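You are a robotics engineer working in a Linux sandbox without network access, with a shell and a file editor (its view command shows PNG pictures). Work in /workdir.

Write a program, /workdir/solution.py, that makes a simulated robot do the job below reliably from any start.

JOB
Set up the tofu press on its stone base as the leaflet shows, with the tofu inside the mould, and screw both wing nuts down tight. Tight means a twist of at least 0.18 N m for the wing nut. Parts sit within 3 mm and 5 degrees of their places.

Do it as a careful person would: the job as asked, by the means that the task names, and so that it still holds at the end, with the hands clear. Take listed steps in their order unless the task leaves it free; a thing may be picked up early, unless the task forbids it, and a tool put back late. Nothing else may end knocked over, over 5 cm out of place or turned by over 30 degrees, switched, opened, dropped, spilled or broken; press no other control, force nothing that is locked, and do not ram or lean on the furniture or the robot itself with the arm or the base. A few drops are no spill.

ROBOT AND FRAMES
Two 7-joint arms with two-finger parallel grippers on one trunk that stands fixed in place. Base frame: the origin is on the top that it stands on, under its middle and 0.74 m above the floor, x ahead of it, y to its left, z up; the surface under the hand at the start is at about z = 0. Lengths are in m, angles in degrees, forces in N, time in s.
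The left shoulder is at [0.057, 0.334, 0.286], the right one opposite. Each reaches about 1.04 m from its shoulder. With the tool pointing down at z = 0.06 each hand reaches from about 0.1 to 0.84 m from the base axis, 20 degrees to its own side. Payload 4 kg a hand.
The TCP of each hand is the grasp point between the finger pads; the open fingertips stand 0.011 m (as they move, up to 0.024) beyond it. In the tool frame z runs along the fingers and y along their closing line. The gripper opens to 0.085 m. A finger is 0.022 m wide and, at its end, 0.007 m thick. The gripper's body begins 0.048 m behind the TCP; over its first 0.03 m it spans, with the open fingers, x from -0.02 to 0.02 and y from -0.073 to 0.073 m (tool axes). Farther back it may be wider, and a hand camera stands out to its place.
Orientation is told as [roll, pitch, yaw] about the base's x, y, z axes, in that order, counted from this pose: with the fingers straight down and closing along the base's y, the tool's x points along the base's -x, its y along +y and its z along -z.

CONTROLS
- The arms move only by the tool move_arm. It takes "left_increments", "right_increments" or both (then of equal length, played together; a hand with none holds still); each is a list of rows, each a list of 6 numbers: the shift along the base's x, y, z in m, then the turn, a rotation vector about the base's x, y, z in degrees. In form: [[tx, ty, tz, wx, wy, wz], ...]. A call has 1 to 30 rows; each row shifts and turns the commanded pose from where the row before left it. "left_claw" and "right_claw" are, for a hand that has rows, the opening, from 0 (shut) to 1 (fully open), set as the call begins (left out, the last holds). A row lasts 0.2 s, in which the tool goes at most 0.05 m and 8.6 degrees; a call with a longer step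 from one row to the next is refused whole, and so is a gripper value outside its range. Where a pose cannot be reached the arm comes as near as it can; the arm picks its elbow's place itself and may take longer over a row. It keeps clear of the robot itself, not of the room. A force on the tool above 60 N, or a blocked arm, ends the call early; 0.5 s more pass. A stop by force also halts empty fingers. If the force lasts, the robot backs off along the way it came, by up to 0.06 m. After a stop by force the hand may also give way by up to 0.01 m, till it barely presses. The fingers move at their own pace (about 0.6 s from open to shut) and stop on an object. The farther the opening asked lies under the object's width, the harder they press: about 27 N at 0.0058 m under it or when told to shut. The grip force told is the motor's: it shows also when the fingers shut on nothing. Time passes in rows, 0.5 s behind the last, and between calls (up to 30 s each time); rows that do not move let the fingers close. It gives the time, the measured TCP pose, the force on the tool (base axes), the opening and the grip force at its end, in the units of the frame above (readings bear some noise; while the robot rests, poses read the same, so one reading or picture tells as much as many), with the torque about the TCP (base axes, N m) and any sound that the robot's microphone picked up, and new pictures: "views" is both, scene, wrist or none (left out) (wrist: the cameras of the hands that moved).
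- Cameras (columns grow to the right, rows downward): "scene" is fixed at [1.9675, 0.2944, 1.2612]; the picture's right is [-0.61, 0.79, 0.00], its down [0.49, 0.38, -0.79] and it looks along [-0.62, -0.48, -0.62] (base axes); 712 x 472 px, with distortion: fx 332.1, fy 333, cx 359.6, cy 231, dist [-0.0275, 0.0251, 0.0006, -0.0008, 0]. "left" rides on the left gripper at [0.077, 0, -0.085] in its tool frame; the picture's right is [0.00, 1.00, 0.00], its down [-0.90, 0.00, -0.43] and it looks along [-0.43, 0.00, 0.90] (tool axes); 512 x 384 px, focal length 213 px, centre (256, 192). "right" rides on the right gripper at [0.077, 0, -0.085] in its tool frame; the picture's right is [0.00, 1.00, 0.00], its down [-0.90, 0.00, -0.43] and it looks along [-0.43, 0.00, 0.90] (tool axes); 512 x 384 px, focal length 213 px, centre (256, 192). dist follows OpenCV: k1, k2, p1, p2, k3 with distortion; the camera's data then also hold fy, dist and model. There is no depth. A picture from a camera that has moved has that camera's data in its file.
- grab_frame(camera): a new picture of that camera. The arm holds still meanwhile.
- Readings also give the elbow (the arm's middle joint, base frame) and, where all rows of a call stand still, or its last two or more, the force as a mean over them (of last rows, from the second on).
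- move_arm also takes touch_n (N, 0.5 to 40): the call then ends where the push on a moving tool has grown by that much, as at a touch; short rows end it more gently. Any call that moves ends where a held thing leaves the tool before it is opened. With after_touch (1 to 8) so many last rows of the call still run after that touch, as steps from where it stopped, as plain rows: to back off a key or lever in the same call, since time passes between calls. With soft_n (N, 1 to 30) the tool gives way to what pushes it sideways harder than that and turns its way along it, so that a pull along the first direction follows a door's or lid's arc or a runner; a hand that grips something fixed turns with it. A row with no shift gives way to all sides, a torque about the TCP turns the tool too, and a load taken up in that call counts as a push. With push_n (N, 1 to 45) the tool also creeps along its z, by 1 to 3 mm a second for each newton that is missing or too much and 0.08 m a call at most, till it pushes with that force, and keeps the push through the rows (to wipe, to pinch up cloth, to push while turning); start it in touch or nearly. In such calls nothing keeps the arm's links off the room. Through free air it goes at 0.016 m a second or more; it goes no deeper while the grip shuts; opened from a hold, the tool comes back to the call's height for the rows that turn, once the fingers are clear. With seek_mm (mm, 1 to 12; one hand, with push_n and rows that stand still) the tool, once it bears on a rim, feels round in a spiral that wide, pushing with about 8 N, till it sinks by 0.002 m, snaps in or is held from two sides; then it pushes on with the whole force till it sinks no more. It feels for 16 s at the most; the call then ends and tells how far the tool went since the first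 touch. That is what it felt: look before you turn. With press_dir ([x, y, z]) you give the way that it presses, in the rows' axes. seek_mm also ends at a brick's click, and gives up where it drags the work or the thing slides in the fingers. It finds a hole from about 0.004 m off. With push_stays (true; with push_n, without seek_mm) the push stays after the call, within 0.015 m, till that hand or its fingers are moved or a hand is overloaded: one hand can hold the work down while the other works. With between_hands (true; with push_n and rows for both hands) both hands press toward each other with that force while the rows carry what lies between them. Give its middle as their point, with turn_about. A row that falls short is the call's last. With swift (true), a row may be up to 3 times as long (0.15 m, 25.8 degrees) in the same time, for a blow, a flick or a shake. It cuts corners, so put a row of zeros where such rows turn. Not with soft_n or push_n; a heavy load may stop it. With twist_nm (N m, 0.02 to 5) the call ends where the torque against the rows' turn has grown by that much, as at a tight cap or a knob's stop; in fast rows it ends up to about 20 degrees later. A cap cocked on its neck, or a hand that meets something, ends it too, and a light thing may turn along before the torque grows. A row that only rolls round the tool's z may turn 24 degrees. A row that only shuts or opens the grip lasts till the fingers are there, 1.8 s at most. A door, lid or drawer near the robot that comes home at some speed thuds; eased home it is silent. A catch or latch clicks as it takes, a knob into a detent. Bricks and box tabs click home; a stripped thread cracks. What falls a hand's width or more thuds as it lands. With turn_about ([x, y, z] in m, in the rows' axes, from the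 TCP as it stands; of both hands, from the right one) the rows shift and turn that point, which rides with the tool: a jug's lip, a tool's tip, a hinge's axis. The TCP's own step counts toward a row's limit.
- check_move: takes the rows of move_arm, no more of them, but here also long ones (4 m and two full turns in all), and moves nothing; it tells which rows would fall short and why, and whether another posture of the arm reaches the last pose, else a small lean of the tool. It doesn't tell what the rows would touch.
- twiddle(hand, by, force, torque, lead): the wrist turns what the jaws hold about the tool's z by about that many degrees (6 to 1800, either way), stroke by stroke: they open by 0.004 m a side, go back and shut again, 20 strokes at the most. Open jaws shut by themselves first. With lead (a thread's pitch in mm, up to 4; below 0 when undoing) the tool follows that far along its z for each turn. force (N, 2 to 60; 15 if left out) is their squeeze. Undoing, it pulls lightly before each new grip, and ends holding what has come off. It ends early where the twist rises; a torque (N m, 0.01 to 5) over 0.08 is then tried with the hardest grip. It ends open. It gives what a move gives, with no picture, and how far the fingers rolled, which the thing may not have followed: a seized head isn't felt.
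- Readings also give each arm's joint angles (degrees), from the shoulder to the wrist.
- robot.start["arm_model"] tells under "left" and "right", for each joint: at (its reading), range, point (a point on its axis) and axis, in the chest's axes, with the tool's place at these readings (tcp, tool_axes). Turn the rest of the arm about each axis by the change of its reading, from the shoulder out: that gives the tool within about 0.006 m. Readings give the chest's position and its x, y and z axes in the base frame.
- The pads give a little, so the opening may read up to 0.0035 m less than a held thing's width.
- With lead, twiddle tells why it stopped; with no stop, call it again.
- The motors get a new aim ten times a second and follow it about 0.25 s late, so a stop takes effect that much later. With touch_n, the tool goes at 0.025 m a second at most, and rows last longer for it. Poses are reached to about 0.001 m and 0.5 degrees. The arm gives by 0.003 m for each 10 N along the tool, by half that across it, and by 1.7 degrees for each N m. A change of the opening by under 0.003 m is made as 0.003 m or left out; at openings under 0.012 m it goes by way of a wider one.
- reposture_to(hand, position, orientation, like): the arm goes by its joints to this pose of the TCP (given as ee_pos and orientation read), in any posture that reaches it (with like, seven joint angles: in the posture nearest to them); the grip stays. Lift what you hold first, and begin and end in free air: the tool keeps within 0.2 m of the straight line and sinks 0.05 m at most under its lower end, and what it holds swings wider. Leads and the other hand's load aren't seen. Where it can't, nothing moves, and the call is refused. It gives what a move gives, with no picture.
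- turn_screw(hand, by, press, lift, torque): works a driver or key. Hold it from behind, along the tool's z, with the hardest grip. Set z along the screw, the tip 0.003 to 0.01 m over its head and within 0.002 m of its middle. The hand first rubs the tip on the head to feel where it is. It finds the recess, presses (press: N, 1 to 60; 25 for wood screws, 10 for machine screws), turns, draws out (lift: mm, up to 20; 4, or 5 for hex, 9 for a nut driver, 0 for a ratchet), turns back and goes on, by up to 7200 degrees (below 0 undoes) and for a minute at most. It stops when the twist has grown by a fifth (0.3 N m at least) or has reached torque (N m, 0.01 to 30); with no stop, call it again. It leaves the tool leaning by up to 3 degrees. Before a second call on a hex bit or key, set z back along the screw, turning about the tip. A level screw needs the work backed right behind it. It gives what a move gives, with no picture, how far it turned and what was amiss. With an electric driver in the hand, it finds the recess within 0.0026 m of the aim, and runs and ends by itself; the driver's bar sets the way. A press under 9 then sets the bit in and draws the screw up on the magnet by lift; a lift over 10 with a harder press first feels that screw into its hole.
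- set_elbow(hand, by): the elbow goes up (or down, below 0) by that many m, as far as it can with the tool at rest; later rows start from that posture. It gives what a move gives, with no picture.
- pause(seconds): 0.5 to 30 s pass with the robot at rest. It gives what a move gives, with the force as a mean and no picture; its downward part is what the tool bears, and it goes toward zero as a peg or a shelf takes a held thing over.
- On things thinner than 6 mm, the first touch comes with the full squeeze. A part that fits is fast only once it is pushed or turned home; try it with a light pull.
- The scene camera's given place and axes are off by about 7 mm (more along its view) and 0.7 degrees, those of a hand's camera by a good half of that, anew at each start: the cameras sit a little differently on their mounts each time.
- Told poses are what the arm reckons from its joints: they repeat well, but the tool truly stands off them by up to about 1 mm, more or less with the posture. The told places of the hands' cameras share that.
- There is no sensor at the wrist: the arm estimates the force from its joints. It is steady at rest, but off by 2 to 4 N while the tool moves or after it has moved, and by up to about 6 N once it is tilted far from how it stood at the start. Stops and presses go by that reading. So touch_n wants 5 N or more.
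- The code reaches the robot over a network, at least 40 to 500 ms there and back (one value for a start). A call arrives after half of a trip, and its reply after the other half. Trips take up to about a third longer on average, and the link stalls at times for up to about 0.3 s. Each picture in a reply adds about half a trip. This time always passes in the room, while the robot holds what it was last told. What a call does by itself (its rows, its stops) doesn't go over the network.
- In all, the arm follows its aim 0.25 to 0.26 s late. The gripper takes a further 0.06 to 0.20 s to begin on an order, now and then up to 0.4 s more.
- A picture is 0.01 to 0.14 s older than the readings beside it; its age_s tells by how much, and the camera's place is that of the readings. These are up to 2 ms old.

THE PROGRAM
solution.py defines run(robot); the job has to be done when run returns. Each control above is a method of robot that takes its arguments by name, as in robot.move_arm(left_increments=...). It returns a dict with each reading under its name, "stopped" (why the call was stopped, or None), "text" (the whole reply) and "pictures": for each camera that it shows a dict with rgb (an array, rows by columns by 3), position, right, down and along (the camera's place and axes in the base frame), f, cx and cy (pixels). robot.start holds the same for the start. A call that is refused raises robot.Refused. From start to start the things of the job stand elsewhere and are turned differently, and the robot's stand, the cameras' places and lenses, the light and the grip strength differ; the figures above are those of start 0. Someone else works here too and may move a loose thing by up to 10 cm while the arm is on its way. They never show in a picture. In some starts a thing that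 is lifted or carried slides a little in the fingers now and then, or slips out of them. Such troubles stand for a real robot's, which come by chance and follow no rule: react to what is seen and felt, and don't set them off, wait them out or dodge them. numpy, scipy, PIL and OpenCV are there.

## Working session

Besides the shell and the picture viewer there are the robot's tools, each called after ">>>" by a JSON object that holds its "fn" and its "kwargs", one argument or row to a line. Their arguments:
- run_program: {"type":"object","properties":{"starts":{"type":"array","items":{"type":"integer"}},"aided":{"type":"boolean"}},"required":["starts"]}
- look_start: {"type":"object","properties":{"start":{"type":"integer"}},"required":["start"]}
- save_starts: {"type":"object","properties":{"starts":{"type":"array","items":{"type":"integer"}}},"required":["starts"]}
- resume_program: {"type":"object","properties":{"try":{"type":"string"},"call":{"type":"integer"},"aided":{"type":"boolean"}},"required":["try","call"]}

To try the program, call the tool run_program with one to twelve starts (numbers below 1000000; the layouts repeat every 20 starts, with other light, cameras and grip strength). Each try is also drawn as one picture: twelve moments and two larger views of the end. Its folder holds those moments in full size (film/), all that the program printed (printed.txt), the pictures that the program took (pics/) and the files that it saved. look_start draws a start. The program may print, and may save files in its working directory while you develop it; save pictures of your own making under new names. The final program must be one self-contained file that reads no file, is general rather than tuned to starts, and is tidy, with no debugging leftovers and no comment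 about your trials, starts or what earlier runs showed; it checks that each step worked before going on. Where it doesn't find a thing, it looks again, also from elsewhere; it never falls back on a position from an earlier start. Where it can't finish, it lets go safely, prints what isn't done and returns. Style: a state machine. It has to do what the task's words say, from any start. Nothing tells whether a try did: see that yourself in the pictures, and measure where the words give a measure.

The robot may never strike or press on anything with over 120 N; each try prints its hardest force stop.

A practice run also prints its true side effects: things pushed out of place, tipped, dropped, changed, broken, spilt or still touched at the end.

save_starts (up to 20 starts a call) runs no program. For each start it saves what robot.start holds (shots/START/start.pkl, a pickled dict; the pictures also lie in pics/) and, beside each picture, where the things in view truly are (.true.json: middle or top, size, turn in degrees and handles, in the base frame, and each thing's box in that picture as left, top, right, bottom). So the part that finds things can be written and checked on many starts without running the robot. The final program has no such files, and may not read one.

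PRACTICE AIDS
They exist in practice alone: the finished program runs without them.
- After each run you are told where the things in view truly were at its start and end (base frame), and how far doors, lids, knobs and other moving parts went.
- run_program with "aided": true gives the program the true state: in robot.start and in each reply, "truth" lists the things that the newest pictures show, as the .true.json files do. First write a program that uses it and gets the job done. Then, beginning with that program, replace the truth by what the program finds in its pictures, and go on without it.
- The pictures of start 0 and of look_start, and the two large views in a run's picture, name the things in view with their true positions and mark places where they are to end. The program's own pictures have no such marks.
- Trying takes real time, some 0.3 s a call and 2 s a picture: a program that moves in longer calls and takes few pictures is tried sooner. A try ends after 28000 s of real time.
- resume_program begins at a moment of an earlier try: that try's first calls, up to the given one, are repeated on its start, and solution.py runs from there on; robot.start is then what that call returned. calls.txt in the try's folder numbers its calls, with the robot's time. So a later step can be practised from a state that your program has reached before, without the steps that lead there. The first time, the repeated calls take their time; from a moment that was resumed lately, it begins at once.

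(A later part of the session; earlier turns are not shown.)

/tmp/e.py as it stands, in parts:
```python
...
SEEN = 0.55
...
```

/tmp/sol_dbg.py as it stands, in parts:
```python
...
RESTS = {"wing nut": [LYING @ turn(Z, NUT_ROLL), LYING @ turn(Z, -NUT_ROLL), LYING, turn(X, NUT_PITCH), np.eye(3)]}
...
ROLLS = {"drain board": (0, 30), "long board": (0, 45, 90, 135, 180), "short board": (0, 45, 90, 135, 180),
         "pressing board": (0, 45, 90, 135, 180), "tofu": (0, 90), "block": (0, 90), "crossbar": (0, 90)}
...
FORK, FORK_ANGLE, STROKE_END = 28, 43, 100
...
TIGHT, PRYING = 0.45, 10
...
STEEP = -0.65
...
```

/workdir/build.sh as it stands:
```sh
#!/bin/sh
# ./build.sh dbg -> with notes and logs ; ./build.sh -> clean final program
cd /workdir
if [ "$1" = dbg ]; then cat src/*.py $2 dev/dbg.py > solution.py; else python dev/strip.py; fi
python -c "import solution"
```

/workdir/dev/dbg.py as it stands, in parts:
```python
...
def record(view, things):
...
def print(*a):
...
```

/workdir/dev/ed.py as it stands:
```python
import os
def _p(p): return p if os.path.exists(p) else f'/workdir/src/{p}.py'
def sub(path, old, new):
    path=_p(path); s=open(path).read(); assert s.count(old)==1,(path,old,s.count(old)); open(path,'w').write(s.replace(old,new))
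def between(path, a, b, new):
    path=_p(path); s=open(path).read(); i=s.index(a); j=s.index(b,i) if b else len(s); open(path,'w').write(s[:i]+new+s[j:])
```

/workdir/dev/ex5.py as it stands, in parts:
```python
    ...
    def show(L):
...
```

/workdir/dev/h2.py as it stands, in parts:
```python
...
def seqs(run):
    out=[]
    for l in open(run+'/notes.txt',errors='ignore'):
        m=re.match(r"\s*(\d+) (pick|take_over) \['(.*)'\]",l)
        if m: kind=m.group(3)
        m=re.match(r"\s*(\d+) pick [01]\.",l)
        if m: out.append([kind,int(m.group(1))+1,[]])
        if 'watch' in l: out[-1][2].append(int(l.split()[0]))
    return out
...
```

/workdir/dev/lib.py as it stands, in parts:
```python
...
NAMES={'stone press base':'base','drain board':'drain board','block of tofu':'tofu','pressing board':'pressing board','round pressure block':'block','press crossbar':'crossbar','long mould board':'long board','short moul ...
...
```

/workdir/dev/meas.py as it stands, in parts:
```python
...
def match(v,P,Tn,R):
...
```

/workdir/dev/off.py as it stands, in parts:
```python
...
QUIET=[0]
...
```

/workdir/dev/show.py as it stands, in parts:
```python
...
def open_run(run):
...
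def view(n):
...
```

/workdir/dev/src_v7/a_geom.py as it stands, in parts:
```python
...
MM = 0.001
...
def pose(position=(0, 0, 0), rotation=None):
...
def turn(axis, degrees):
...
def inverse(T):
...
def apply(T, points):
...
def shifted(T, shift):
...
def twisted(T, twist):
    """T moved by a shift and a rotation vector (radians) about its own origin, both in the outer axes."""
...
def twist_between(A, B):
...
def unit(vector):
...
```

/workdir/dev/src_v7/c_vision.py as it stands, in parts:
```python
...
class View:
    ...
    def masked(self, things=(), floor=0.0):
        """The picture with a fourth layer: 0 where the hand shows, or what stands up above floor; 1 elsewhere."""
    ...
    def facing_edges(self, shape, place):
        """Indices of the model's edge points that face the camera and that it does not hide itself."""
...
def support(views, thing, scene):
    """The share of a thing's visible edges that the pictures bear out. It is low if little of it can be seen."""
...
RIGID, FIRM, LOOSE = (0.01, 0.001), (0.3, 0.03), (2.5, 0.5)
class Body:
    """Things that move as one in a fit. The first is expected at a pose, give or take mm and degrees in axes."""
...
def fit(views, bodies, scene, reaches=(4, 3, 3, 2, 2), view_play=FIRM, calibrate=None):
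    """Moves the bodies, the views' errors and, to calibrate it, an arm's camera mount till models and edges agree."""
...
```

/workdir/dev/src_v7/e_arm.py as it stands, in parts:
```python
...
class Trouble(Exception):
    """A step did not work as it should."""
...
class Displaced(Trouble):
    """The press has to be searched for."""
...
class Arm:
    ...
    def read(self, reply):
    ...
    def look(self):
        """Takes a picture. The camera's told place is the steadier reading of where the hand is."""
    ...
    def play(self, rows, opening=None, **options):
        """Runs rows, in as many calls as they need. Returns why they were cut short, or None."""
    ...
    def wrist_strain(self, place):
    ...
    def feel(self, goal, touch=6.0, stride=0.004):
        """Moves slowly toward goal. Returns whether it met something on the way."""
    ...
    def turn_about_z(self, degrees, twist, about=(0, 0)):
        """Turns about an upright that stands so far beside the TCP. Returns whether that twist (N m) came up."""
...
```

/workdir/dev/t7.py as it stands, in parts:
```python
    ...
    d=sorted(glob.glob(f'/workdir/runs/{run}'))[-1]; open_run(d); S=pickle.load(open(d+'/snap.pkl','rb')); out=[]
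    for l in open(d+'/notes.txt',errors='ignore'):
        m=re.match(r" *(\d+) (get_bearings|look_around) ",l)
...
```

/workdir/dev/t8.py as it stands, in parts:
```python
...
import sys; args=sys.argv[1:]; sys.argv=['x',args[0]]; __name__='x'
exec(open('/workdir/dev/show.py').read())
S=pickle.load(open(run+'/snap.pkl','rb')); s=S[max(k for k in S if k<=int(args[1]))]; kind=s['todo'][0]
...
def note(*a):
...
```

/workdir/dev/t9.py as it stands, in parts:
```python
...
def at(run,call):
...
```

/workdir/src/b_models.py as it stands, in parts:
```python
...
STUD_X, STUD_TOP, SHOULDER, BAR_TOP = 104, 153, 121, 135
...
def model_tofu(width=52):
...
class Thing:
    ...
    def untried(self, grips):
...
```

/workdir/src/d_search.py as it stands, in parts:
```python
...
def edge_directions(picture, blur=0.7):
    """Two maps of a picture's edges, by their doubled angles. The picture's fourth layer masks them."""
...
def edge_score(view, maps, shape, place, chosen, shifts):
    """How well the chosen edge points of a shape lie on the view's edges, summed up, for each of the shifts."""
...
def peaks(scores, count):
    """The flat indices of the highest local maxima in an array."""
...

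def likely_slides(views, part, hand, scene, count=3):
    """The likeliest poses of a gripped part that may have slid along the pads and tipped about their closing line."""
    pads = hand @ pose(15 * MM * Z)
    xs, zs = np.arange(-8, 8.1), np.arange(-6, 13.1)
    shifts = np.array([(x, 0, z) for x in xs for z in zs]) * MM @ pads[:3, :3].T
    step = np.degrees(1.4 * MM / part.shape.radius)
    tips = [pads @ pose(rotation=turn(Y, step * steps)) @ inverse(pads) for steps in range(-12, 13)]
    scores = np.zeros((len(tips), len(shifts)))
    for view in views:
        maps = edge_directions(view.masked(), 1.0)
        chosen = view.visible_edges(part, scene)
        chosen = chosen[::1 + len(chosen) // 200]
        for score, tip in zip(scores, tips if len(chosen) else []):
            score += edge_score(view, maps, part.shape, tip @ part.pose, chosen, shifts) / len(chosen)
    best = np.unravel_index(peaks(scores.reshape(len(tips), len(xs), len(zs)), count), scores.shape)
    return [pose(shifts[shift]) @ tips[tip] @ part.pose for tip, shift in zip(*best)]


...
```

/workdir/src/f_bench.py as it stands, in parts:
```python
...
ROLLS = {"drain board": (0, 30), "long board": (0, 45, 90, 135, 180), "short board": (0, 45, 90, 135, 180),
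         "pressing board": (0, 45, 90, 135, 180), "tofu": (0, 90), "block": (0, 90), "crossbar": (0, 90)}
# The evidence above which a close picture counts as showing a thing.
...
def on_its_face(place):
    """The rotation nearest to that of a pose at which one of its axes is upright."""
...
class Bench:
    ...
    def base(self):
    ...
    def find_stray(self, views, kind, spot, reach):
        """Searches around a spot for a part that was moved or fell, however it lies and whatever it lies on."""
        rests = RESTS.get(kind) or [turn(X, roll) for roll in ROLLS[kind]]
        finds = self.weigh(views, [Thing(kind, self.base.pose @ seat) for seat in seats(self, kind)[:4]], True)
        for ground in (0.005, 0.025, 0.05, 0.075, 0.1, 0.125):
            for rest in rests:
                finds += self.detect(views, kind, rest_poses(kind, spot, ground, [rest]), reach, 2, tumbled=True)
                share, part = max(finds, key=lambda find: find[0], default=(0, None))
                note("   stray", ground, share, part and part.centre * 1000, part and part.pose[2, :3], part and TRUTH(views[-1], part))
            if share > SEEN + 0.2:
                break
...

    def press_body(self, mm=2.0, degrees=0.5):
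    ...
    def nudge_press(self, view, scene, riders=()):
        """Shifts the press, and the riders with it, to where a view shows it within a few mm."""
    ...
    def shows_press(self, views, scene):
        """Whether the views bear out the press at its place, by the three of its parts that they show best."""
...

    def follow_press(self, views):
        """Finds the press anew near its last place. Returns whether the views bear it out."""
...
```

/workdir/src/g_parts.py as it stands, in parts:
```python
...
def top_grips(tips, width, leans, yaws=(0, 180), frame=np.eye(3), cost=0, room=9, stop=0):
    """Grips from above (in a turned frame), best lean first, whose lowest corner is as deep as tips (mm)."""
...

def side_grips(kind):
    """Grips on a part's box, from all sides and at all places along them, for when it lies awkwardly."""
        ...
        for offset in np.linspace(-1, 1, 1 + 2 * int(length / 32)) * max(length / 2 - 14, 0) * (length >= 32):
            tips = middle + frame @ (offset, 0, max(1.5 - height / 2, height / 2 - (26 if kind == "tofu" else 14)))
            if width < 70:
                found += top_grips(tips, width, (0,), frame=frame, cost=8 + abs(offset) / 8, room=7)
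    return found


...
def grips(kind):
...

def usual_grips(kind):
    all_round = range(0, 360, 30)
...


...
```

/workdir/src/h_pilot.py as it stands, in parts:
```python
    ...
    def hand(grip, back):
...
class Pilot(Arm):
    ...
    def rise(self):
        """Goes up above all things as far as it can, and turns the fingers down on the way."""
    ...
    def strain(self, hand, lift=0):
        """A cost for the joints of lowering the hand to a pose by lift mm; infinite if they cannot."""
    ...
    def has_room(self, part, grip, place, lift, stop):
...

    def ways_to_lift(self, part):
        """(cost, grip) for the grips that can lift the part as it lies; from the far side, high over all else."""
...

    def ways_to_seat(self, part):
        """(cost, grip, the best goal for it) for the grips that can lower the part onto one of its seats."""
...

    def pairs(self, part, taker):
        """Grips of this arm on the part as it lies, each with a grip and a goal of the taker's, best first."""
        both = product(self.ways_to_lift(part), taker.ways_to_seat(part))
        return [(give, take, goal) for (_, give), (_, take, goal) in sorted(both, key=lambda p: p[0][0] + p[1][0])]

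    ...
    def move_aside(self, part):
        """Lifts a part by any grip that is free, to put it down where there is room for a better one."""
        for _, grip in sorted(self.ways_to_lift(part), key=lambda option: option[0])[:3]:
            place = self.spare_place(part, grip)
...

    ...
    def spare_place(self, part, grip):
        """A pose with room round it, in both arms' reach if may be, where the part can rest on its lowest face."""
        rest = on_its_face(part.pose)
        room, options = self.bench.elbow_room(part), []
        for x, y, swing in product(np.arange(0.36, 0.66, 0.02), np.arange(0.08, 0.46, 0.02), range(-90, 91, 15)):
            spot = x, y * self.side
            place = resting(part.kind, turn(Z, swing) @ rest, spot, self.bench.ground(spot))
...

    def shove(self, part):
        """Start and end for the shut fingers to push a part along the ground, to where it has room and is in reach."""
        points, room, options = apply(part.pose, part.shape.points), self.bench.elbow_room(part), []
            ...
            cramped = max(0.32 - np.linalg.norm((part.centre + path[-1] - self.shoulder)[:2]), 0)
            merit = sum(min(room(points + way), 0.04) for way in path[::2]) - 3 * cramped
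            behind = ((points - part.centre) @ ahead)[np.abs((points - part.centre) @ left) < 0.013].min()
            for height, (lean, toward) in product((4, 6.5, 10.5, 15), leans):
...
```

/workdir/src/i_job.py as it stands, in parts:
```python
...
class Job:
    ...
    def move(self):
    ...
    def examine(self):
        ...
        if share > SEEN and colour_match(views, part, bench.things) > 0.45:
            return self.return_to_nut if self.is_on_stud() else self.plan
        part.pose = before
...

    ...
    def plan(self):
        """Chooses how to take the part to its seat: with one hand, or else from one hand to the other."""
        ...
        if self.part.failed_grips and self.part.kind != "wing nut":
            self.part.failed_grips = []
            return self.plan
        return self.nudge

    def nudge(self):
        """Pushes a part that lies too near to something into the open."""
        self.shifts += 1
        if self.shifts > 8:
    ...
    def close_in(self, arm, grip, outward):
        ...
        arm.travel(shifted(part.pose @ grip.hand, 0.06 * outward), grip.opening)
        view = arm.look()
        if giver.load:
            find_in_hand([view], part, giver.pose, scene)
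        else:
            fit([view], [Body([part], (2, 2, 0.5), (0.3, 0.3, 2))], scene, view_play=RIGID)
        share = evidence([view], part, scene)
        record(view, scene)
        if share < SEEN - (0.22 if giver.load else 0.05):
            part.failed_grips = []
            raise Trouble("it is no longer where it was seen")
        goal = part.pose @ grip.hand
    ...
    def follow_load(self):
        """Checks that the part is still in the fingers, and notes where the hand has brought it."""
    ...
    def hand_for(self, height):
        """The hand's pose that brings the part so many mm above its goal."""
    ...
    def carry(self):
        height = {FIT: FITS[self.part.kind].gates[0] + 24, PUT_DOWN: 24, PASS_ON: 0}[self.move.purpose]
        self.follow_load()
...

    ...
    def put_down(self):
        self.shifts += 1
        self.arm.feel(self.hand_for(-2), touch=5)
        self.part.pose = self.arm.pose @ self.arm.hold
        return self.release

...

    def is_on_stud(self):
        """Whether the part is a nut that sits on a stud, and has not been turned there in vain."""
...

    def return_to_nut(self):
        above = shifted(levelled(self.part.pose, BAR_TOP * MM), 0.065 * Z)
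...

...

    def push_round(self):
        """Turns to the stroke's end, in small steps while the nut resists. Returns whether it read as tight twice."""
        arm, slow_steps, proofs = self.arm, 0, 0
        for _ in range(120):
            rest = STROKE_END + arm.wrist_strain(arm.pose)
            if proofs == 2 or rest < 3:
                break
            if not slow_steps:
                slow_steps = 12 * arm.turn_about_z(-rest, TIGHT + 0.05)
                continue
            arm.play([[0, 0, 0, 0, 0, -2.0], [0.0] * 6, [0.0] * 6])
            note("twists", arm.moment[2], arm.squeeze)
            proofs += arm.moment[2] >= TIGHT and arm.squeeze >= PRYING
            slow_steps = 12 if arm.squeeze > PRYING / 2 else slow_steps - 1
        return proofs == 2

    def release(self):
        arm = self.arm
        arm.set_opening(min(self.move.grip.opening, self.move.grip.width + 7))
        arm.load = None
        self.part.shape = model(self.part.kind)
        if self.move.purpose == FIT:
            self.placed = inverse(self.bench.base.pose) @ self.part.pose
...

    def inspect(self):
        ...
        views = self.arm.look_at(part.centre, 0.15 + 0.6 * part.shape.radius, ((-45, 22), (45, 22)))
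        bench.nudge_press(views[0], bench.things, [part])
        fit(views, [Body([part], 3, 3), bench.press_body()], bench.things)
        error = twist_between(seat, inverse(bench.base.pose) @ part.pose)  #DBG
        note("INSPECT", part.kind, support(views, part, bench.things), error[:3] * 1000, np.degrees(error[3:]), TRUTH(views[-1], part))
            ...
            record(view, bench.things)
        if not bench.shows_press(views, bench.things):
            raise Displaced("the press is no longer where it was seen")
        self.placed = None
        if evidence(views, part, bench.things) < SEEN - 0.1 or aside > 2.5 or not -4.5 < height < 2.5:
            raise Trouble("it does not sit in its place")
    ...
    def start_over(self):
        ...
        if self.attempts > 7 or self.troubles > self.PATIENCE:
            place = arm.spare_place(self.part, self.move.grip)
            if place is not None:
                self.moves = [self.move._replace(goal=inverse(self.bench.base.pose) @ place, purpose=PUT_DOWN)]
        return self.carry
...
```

```bash
cd /workdir; cat > dev/t10.py <<'E'
# post-grip picture: support at the expected pose against poses shifted along the tool's x
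import sys,re; runs=sys.argv[1:]; sys.argv=['x',runs[0]]; __name__='x'
exec(open('/workdir/dev/show.py').read())
from collections import defaultdict
A=defaultdict(list)
for d in sorted(sum([glob.glob(f'/workdir/runs/{r}*') for r in runs],[])):
    open_run(d); kind=None
    for l in open(d+'/notes.txt',errors='ignore'):
        m=re.match(r" *(\d+) (pick|take_over) \['(.*)'\]",l)
        if m: kind=m[3]; how=m[2]
        m=re.match(r" *(\d+) pick \d",l)
        if not m or how!='pick' or int(m[1])+1 not in R: continue
        n=int(m[1])+1; v,things=view(n); C=[t for t in things if t.kind==kind]
        if not C: continue
        p=min(C,key=lambda t:np.linalg.norm(t.centre-v.hand[:3,3])); p0=p.pose
        if kind=='tofu': p.shape=model_tofu(round(v.arm.opening))
        T=[t for t in v.truth or [] if NAMES.get(t['name'])==kind]; off=min([np.linalg.norm(t['centre']-p.centre) for t in T],default=0)
        maps=edge_directions(v.masked(),1.0); out=[]
        for x in (0,-12,12,-25,25,-45,45):
            p.pose=shifted(p0,x*MM*v.hand[:3,0])
            fit([v],[Body([p],1.5,2)],things,(4,3,3,2),RIGID); out.append(support([v],p,things))
        A[kind].append(out)
        if off>0.005 or out[0]<max(out[1:]): print(os.path.basename(d),n,kind,'off %.0f'%(off*1000),np.array(out))
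for k,L in A.items():
    L=np.array(L); print(k,len(L),'true min/10%/med',np.percentile(L[:,0],[0,10,50]),'shifted med',np.median(L[:,1:],0),'max',L[:,1:].max(0),'margin min/10%',np.percentile(L[:,0]-L[:,1:].max(1),[0,10,50]))
E
time python dev/t10.py 048 049
```

```text
048_start57 635 crossbar off 9 [0.75 0.96 0.65 0.76 0.61 0.67 0.59]
049_start63 606 crossbar off 4 [0.16 0.06 0.05 0.05 0.35 0.2  0.45]
049_start66 559 crossbar off 2 [0.89 0.8  0.89 0.74 0.84 0.62 0.72]
049_start72 76 drain board off 29 [0.49 0.4  0.36 0.27 0.39 0.17 0.6 ]
049_start75 604 crossbar off 2 [0.91 0.79 0.97 0.78 0.87 0.63 0.79]
drain board 16 true min/10%/med [0.49 0.78 0.81] shifted med [0.43 0.39 0.36 0.36 0.32 0.36] max [0.53 0.41 0.4  0.39 0.38 0.6 ] margin min/10% [-0.11  0.31  0.37]
tofu 15 true min/10%/med [0.76 0.77 0.84] shifted med [0.38 0.46 0.21 0.38 0.18 0.22] max [0.41 0.5  0.36 0.57 0.26 0.27] margin min/10% [0.29 0.31 0.38]
long board 30 true min/10%/med [0.55 0.77 0.86] shifted med [0.61 0.56 0.64 0.5  0.52 0.41] max [0.75 0.63 0.78 0.57 0.75 0.56] margin min/10% [0.02 0.13 0.22]
short board 29 true min/10%/med [0.65 0.72 0.97] shifted med [0.64 0.63 0.54 0.37 0.38 0.29] max [0.8  0.7  0.68 0.52 0.45 0.4 ] margin min/10% [0.16 0.18 0.25]
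pressing board 15 true min/10%/med [0.57 0.66 0.75] shifted med [0.16 0.11 0.22 0.06 0.07 0.08] max [0.33 0.4  0.3  0.28 0.18 0.17] margin min/10% [0.39 0.4  0.53]
block 14 true min/10%/med [0.46 0.58 0.68] shifted med [0.1  0.18 0.08 0.05 0.08 0.04] max [0.19 0.21 0.15 0.18 0.16 0.09] margin min/10% [0.36 0.38 0.52]
crossbar 14 true min/10%/med [0.16 0.77 0.85] shifted med [0.78 0.77 0.73 0.74 0.52 0.45] max [0.96 0.97 0.78 0.88 0.67 0.79] margin min/10% [-0.29 -0.16  0.04]
wing nut 35 true min/10%/med [0.23 0.43 0.54] shifted med [0.14 0.13 0.12 0.06 0.08 0.07] max [0.21 0.23 0.23 0.12 0.39 0.15] margin min/10% [0.09 0.24 0.35]
real	0m23.464s
user	0m23.269s
sys	0m0.336s
```

```bash
cd /workdir; cat > /tmp/e4.py <<'E'
exec(open('/workdir/dev/ed.py').read())
sub('d_search','def likely_slides(','''def lies_elsewhere(view, part, scene):
    """Whether a view from the hand that has shut on a part shows it farther along the pads than it should be."""
    shifts = np.outer(np.arange(-100, 101) * MM, unit(view.hand[:3, 0] * (1, 1, 0)))
    facing = view.facing_edges(part.shape, part.pose)
    scores = edge_score(view, edge_directions(view.masked(), 1.0), part.shape, part.pose, facing, shifts)
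    others, shares = [thing for thing in scene if thing is not part], []
    for shift in [np.zeros(3), *(shift for shift in shifts[peaks(scores, 4)] if np.linalg.norm(shift) > 0.014)]:
        trial = Thing(part.kind, shifted(part.pose, shift), part.shape)
        fit([view], [Body([trial], 1.5, 2)], others, (4, 3, 3, 2), RIGID)
        shares.append(support([view], trial, others))
    return max(shares) > max(shares[0] + 0.07, SEEN + 0.1)


def likely_slides(''')
E
python /tmp/e4.py; python - <<'E'
s=open('/workdir/dev/t10.py').read()
i=s.index("        maps=edge_directions"); 
s=s[:i]+'''        out=[]
        for x in (0,-20,20,-35,35,-60,60):
            p.pose=shifted(p0,x*MM*unit(v.hand[:3,0]*(1,1,0))); out.append(lies_elsewhere(v,p,things))
        A[kind].append(out)
        if out[0] or off>.005: print(os.path.basename(d),n,kind,'off %.0f'%(off*1000),out[0])
for k,L in A.items(): print(k,len(L),np.mean(L,0))
'''
open('/workdir/dev/t11.py','w').write(s)
E
time python dev/t11.py 045 048 049; S=1.3 python dev/show.py 049_start63 601 606; ./n 049_start63 595 620 "$(cat X)"
```

```text
048_start57 635 crossbar off 9 False
049_start72 76 drain board off 29 True
drain board 24 [0.04 1.   0.96 1.   0.96 1.   1.  ]
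tofu 24 [0. 1. 1. 1. 1. 1. 1.]
long board 47 [0.   0.96 0.98 0.89 0.98 0.91 0.96]
short board 46 [0.   0.96 0.96 0.98 0.96 0.98 0.91]
pressing board 23 [0.   0.96 0.96 0.96 0.87 0.96 0.87]
block 22 [0.   0.73 0.73 0.73 0.73 0.73 0.73]
crossbar 22 [0.   0.82 0.23 0.91 0.32 0.91 0.64]
wing nut 54 [0.   0.06 0.06 0.06 0.06 0.07 0.06]
 598 examine 0.92 [523.83 399.37 18.72] [-0. 0.01 1.] T[1 1 1]/0
 598 plan [('left', 'fit', 0, 51, [523, 30, 120])]
 605 pick 0.93 [0.24 0.42 0.43] 28.00 27.00 [1.9 1.1 2.6] T[1 1 1]/0
 611 spot [412 -25 255] [0.72 0.23 -0.65]
 613 watch [0.81 0.82 0.46 0.7] chg [0.3 -0.1 -1. 0.5 0.2 0.2] err [5.1 -1.7 54.7 -0.1 0.2 -0.3] F -2 T[1 0 1]/1
 616 watch [0.62 0.81 0.43 0.75] chg [-0.1 -0.3 -0.5 0.4 0.2 0.2] err [-0.2 -0.5 39.4 -0.3 0.4 0.1] F 0 T[1 -1 0]/1
 619 watch [0.72 0.82 0.44 0.73] chg [-0.2 -0.1 0. 0.6 0.1 0.1] err [0.3 0.3 38.1 -0.2 0.2 0.1] F -1 T[1 0 1]/1
real	2m36.669s
user	2m48.724s
sys	0m5.140s
```

View /workdir/v/s.png

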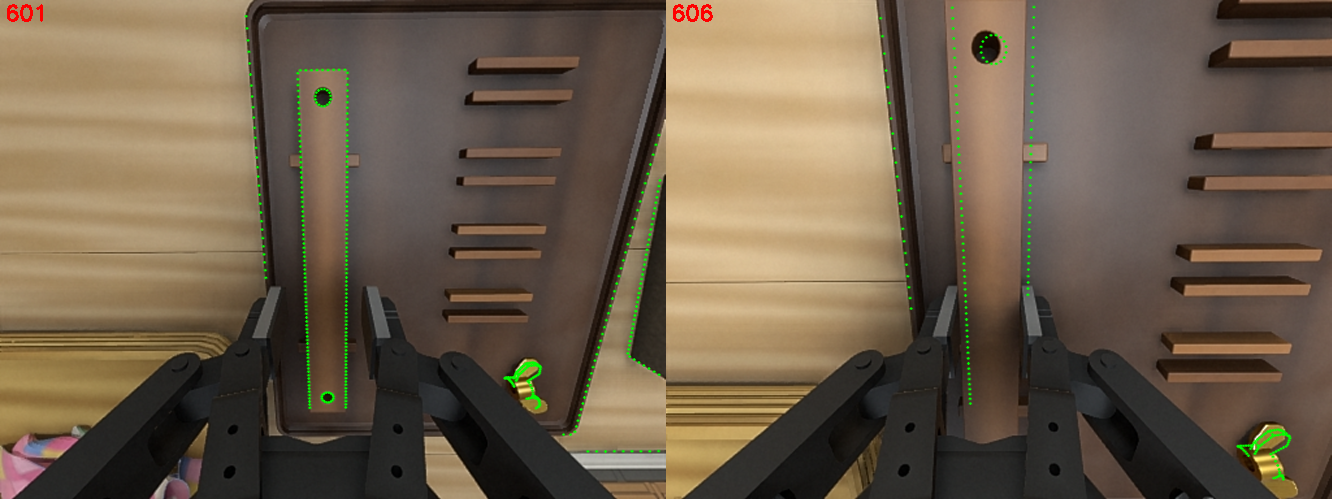

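```bash
cd /workdir; cat > /tmp/e5.py <<'E'
exec(open('/workdir/dev/ed.py').read())
# 1 check after the grip
sub('i_job','''        part.failed_grips = []
        view = arm.look()
        record(view, scene)
        astray = twist_between(np.eye(4), inverse(view.hand) @ goal) * (1, 0, 1, 0, 1, 0)
        arm.load, arm.hold = part, twisted(np.eye(4), astray) @ inverse(grip.hand)
        self.attempts = self.searches = 0
''','''        view = arm.look()
        astray = twist_between(np.eye(4), inverse(view.hand) @ goal) * (1, 0, 1, 0, 1, 0)
        arm.hold = twisted(np.eye(4), astray) @ inverse(grip.hand)
        part.pose = view.hand @ arm.hold
        record(view, scene)
        if not giver.load and lies_elsewhere(view, part, scene):
            raise Trouble("it was moved as the fingers came")
        arm.load, part.failed_grips = part, []
        self.attempts = self.searches = 0
''')
# 2 strokes
between('i_job','    def push_round(self):','    def release(self):','''    def push_round(self):
        """Turns to the stroke's end, in small steps while the nut resists. Returns whether it read as tight twice."""
        arm, slow_steps, proofs, unpried = self.arm, 0, 0, self.arm.opening
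        for _ in range(120):
            rest = STROKE_END + arm.wrist_strain(arm.pose)
            if proofs == 2 or rest < 3:
                break
            if slow_steps:
                arm.play([[0, 0, 0, 0, 0, -2.0], [0.0] * 6, [0.0] * 6])
                note("twists", arm.moment[2], arm.squeeze, arm.opening, arm.force)
                proofs += arm.moment[2] >= TIGHT and arm.squeeze >= PRYING
                slow_steps -= 1
            elif arm.turn_about_z(-min(rest, 87), TIGHT + 0.05):
                slow_steps = 12
            if arm.squeeze > PRYING / 4 or arm.opening > unpried + 0.7:
                note("pried", arm.squeeze, arm.opening - unpried) if not slow_steps else None
                slow_steps = max(slow_steps, 12 if arm.squeeze > PRYING / 2 else 4)
            if np.hypot(*arm.force[:2]) > 8:
                raise Trouble("the fingers push it aside")
        return proofs == 2

''')
# 3 press check for a nut on a stud
between('i_job','    def is_on_stud(self):','    def return_to_nut','''    def is_on_stud(self, views):
        """Whether the part is a nut that sits on a stud, and has not been turned there in vain."""
        if self.part.kind != "wing nut" or self.part.pose[2, 2] < 0.96 or self.part.pose[2, 3] < SHOULDER * MM:
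            return False
        self.bench.check_press(views)
        x, y, z = apply(inverse(self.bench.base.pose), self.part.pose[:3, 3]) / MM
        return np.hypot(abs(x) - STUD_X, y) < 8 and z - BAR_TOP < (10 if self.strokes <= self.STROKES else 5)

''')
sub('i_job','self.return_to_nut if self.is_on_stud() else','self.return_to_nut if self.is_on_stud(views) else')
sub('i_job','''        bench.nudge_press(views[0], bench.things, [part])
        fit(views, [Body([part], 3, 3), bench.press_body()], bench.things)
''','''        bench.check_press(views, [part])
''')
sub('i_job','''        if not bench.shows_press(views, bench.things):
            raise Displaced("the press is no longer where it was seen")
        self.placed = None
''','''        self.placed = None
''')
sub('f_bench','''    def follow_press(self, views):''','''    def check_press(self, views, riders=()):
        """Fits the press anew, and the parts that ride on it without being counted to it yet."""
        self.nudge_press(views[0], self.things, riders)
        fit(views, [*(Body([rider], 3, 3) for rider in riders), self.press_body()], self.things)
        if not self.shows_press(views, self.things):
            raise Displaced("the press is no longer where it was seen")

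    def follow_press(self, views):''')
# 4 putting down
sub('i_job','PUT_DOWN: 24,','PUT_DOWN: 60,')
sub('i_job','''        self.arm.feel(self.hand_for(-2), touch=5)
        self.part.pose = self.arm.pose @ self.arm.hold
''','''        self.arm.feel(self.hand_for(-2), touch=5)
        self.part.pose = self.goal
''')
sub('i_job','''            place = arm.spare_place(self.part, self.move.grip)
            if place is not None:
''','''            arm.rise()
            arm.hold = inverse(self.move.grip.hand)
            self.follow_load()
            place = arm.spare_place(self.part, self.move.grip)
            if place is not None:
''')
# 5 a nut on its head
sub('f_bench','''         "pressing board": (0, 45, 90, 135, 180), "tofu": (0, 90), "block": (0, 90), "crossbar": (0, 90)}''','''         "pressing board": (0, 45, 90, 135, 180), "tofu": (0, 90), "block": (0, 90), "crossbar": (0, 90),
         "wing nut": (180,)}''')
sub('f_bench','rests = RESTS.get(kind) or [turn(X, roll) for roll in ROLLS[kind]]','rests = RESTS.get(kind, []) + [turn(X, roll) for roll in ROLLS[kind]]')
sub('f_bench','''        for ground in (0.005, 0.025, 0.05, 0.075, 0.1, 0.125):''','''        for ground, enough in ((0.005, 0.17), (0.025, 0.09), (0.05, 0.05), (0.075, 0.05), (0.1, 0.05), (0.125, 0)):''')
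sub('f_bench','''            if share > SEEN + 0.2:''','''            if share > SEEN + enough:''')
sub('h_pilot','''        rest = on_its_face(part.pose)
''','''        rest = on_its_face(part.pose)
        if part.kind == "wing nut" and rest[2, 2] < -0.9:
            rest = rest @ turn(X, 28)
''')
sub('h_pilot','''"""A pose with room round it, in both arms' reach if may be, where the part can rest on its lowest face."""''','''"""A pose with room round it, in both arms' reach if may be, to rest the part at or tip a nut off its wings."""''')
# 6 spare grips, nudges that look ahead
sub('g_parts','def side_grips(kind):','def side_grips(kind, leans=(0,), shallower=0, cost=8):')
sub('g_parts','''            tips = middle + frame @ (offset, 0, max(1.5 - height / 2, height / 2 - (26 if kind == "tofu" else 14)))
            if width < 70:
                found += top_grips(tips, width, (0,), frame=frame, cost=8 + abs(offset) / 8, room=7)
''','''            depth = min(height - 1.5, 26 if kind == "tofu" else 14) - shallower
            if width < 70:
                tips = middle + frame @ (offset, 0, height / 2 - depth)
                found += top_grips(tips, width, leans, frame=frame, cost=cost + abs(offset) / 8, room=7)
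''')
sub('g_parts','''def usual_grips(kind):''','''@cache
def spare_grips(kind):
    """Further grips, that are only good for moving a part into the open."""
    if kind == "wing nut":
        return top_grips((0, 0, 7), 17.4, (0, 15, -15), frame=turn(X, 180), cost=9)
    if kind == "block":
        return top_grips((0, 0, 24), 42, (0, 15, -15, 30, -30), range(0, 360, 30), cost=9)
    return side_grips(kind, shallower=3, cost=10) + side_grips(kind, leans=(15, -15, 30, -30), cost=10)


def usual_grips(kind):''')
between('h_pilot','    def ways_to_lift(self, part):','    def ways_to_seat','''    def ways_to_lift(self, part, place, choice):
        """(cost, grip) for a choice of grips that can lift the part from a pose; on the far side, over all else."""
        lift = 45 if place[1, 3] * self.side > -0.1 else 200
        for grip in part.untried(choice):
            hand = place @ grip.hand
            cost = self.strain(hand, lift) + grip.cost / 2 if hand[2, 2] < STEEP else np.inf
            if cost < np.inf and self.has_room(part, grip, place, 45, 0):
                yield cost, grip

''')
sub('h_pilot','both = product(self.ways_to_lift(part), taker.ways_to_seat(part))','both = product(self.ways_to_lift(part, part.pose, grips(part.kind)), taker.ways_to_seat(part))')
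sub('h_pilot','''        for _, grip in sorted(self.ways_to_lift(part), key=lambda option: option[0])[:3]:''','''        lifts = self.ways_to_lift(part, part.pose, grips(part.kind) + spare_grips(part.kind))
        for _, grip in sorted(lifts, key=lambda option: option[0])[:4]:''')
sub('h_pilot','''            merit = sum(min(room(points + way), 0.04) for way in path[::2]) - 3 * cramped
''','''            is_freed = any(self.ways_to_lift(part, shifted(part.pose, path[-1]), grips(part.kind)))
            merit = sum(min(room(points + way), 0.04) for way in path[::2]) - 3 * cramped + 0.05 * is_freed
''')
sub('h_pilot','to where it has room and is in reach."""','to where it can best be gripped."""')
E
python /tmp/e5.py; ./build.sh; cat > /tmp/t.py <<'E'
import sys; sys.argv=['x']
exec(open('/workdir/dev/t9.py').read())
for call in (356,371,386,401,416,431,461,476):
    j=at('049_start69',call); t=time.time(); QUIET[0]=1; st=j.plan(); QUIET[0]=0
    if st.__name__=='pick': print(call,[(m.arm.name,m.purpose,m.grip.cost,np.int32((j.bench.base.pose@m.goal)[:3,3]*1000)) for m in j.moves],'%.0fs'%(time.time()-t)); continue
    try: a,b=j.arm.shove(j.part); print(call,'shove',(b-a)[:3,3]*1000,a[2,2],'%.0fs'%(time.time()-t))
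    except Trouble as e: print(call,e)
E
python /tmp/t.py; python dev/t8.py 049_start60 892 895 898
```

```text
unused local likely_slides score
unused local likely_slides score
356 shove [33.94 33.94  0.  ] -1.0 4s
371 shove [ 46.36 -12.42   0.  ] -1.0 3s
386 shove [26.  0.  0.] -1.0 3s
401 shove [ 24.   -41.57   0.  ] -1.0000000000000002 3s
416 shove [ 24.   -41.57   0.  ] -1.0000000000000002 3s
431 shove [ 33.94 -33.94   0.  ] -1.0 3s
461 [('left', 'put down', np.float64(15.875), array([333, 114,   5], dtype=int32))] 2s
476 shove [41.57 24.    0.  ] -1.0 2s
0.005 0 None None None
0.005 0.30 [331.99 -94.75  12.04] [-0.29  0.96 -0.02] T[-8  9  2]/172
0.005 0.32 [329.1  -80.94  11.51] [-0.    0.85 -0.53] T[-5 -5  2]/172
0.005 0.50 [325.04 -83.61  22.93] [-0.    0.38  0.93] T[-1 -2 -9]/172
0.005 0.69 [326.03 -85.01  14.06] [-0.11 -0.02 -0.99] T[-2 -1  0]/172
wing nut 47s
```

```bash
cd /workdir; ls; wc -l src/*.py dev/dbg.py
```

```text
X
build.sh
d
dev
n
pics
runs
s
shots
solution.py
src
start0
v
   185 src/a_geom.py
   130 src/b_models.py
   208 src/c_vision.py
   176 src/d_search.py
   182 src/e_arm.py
   205 src/f_bench.py
   158 src/g_parts.py
   277 src/h_pilot.py
   557 src/i_job.py
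    63 dev/dbg.py
  2141 total
```

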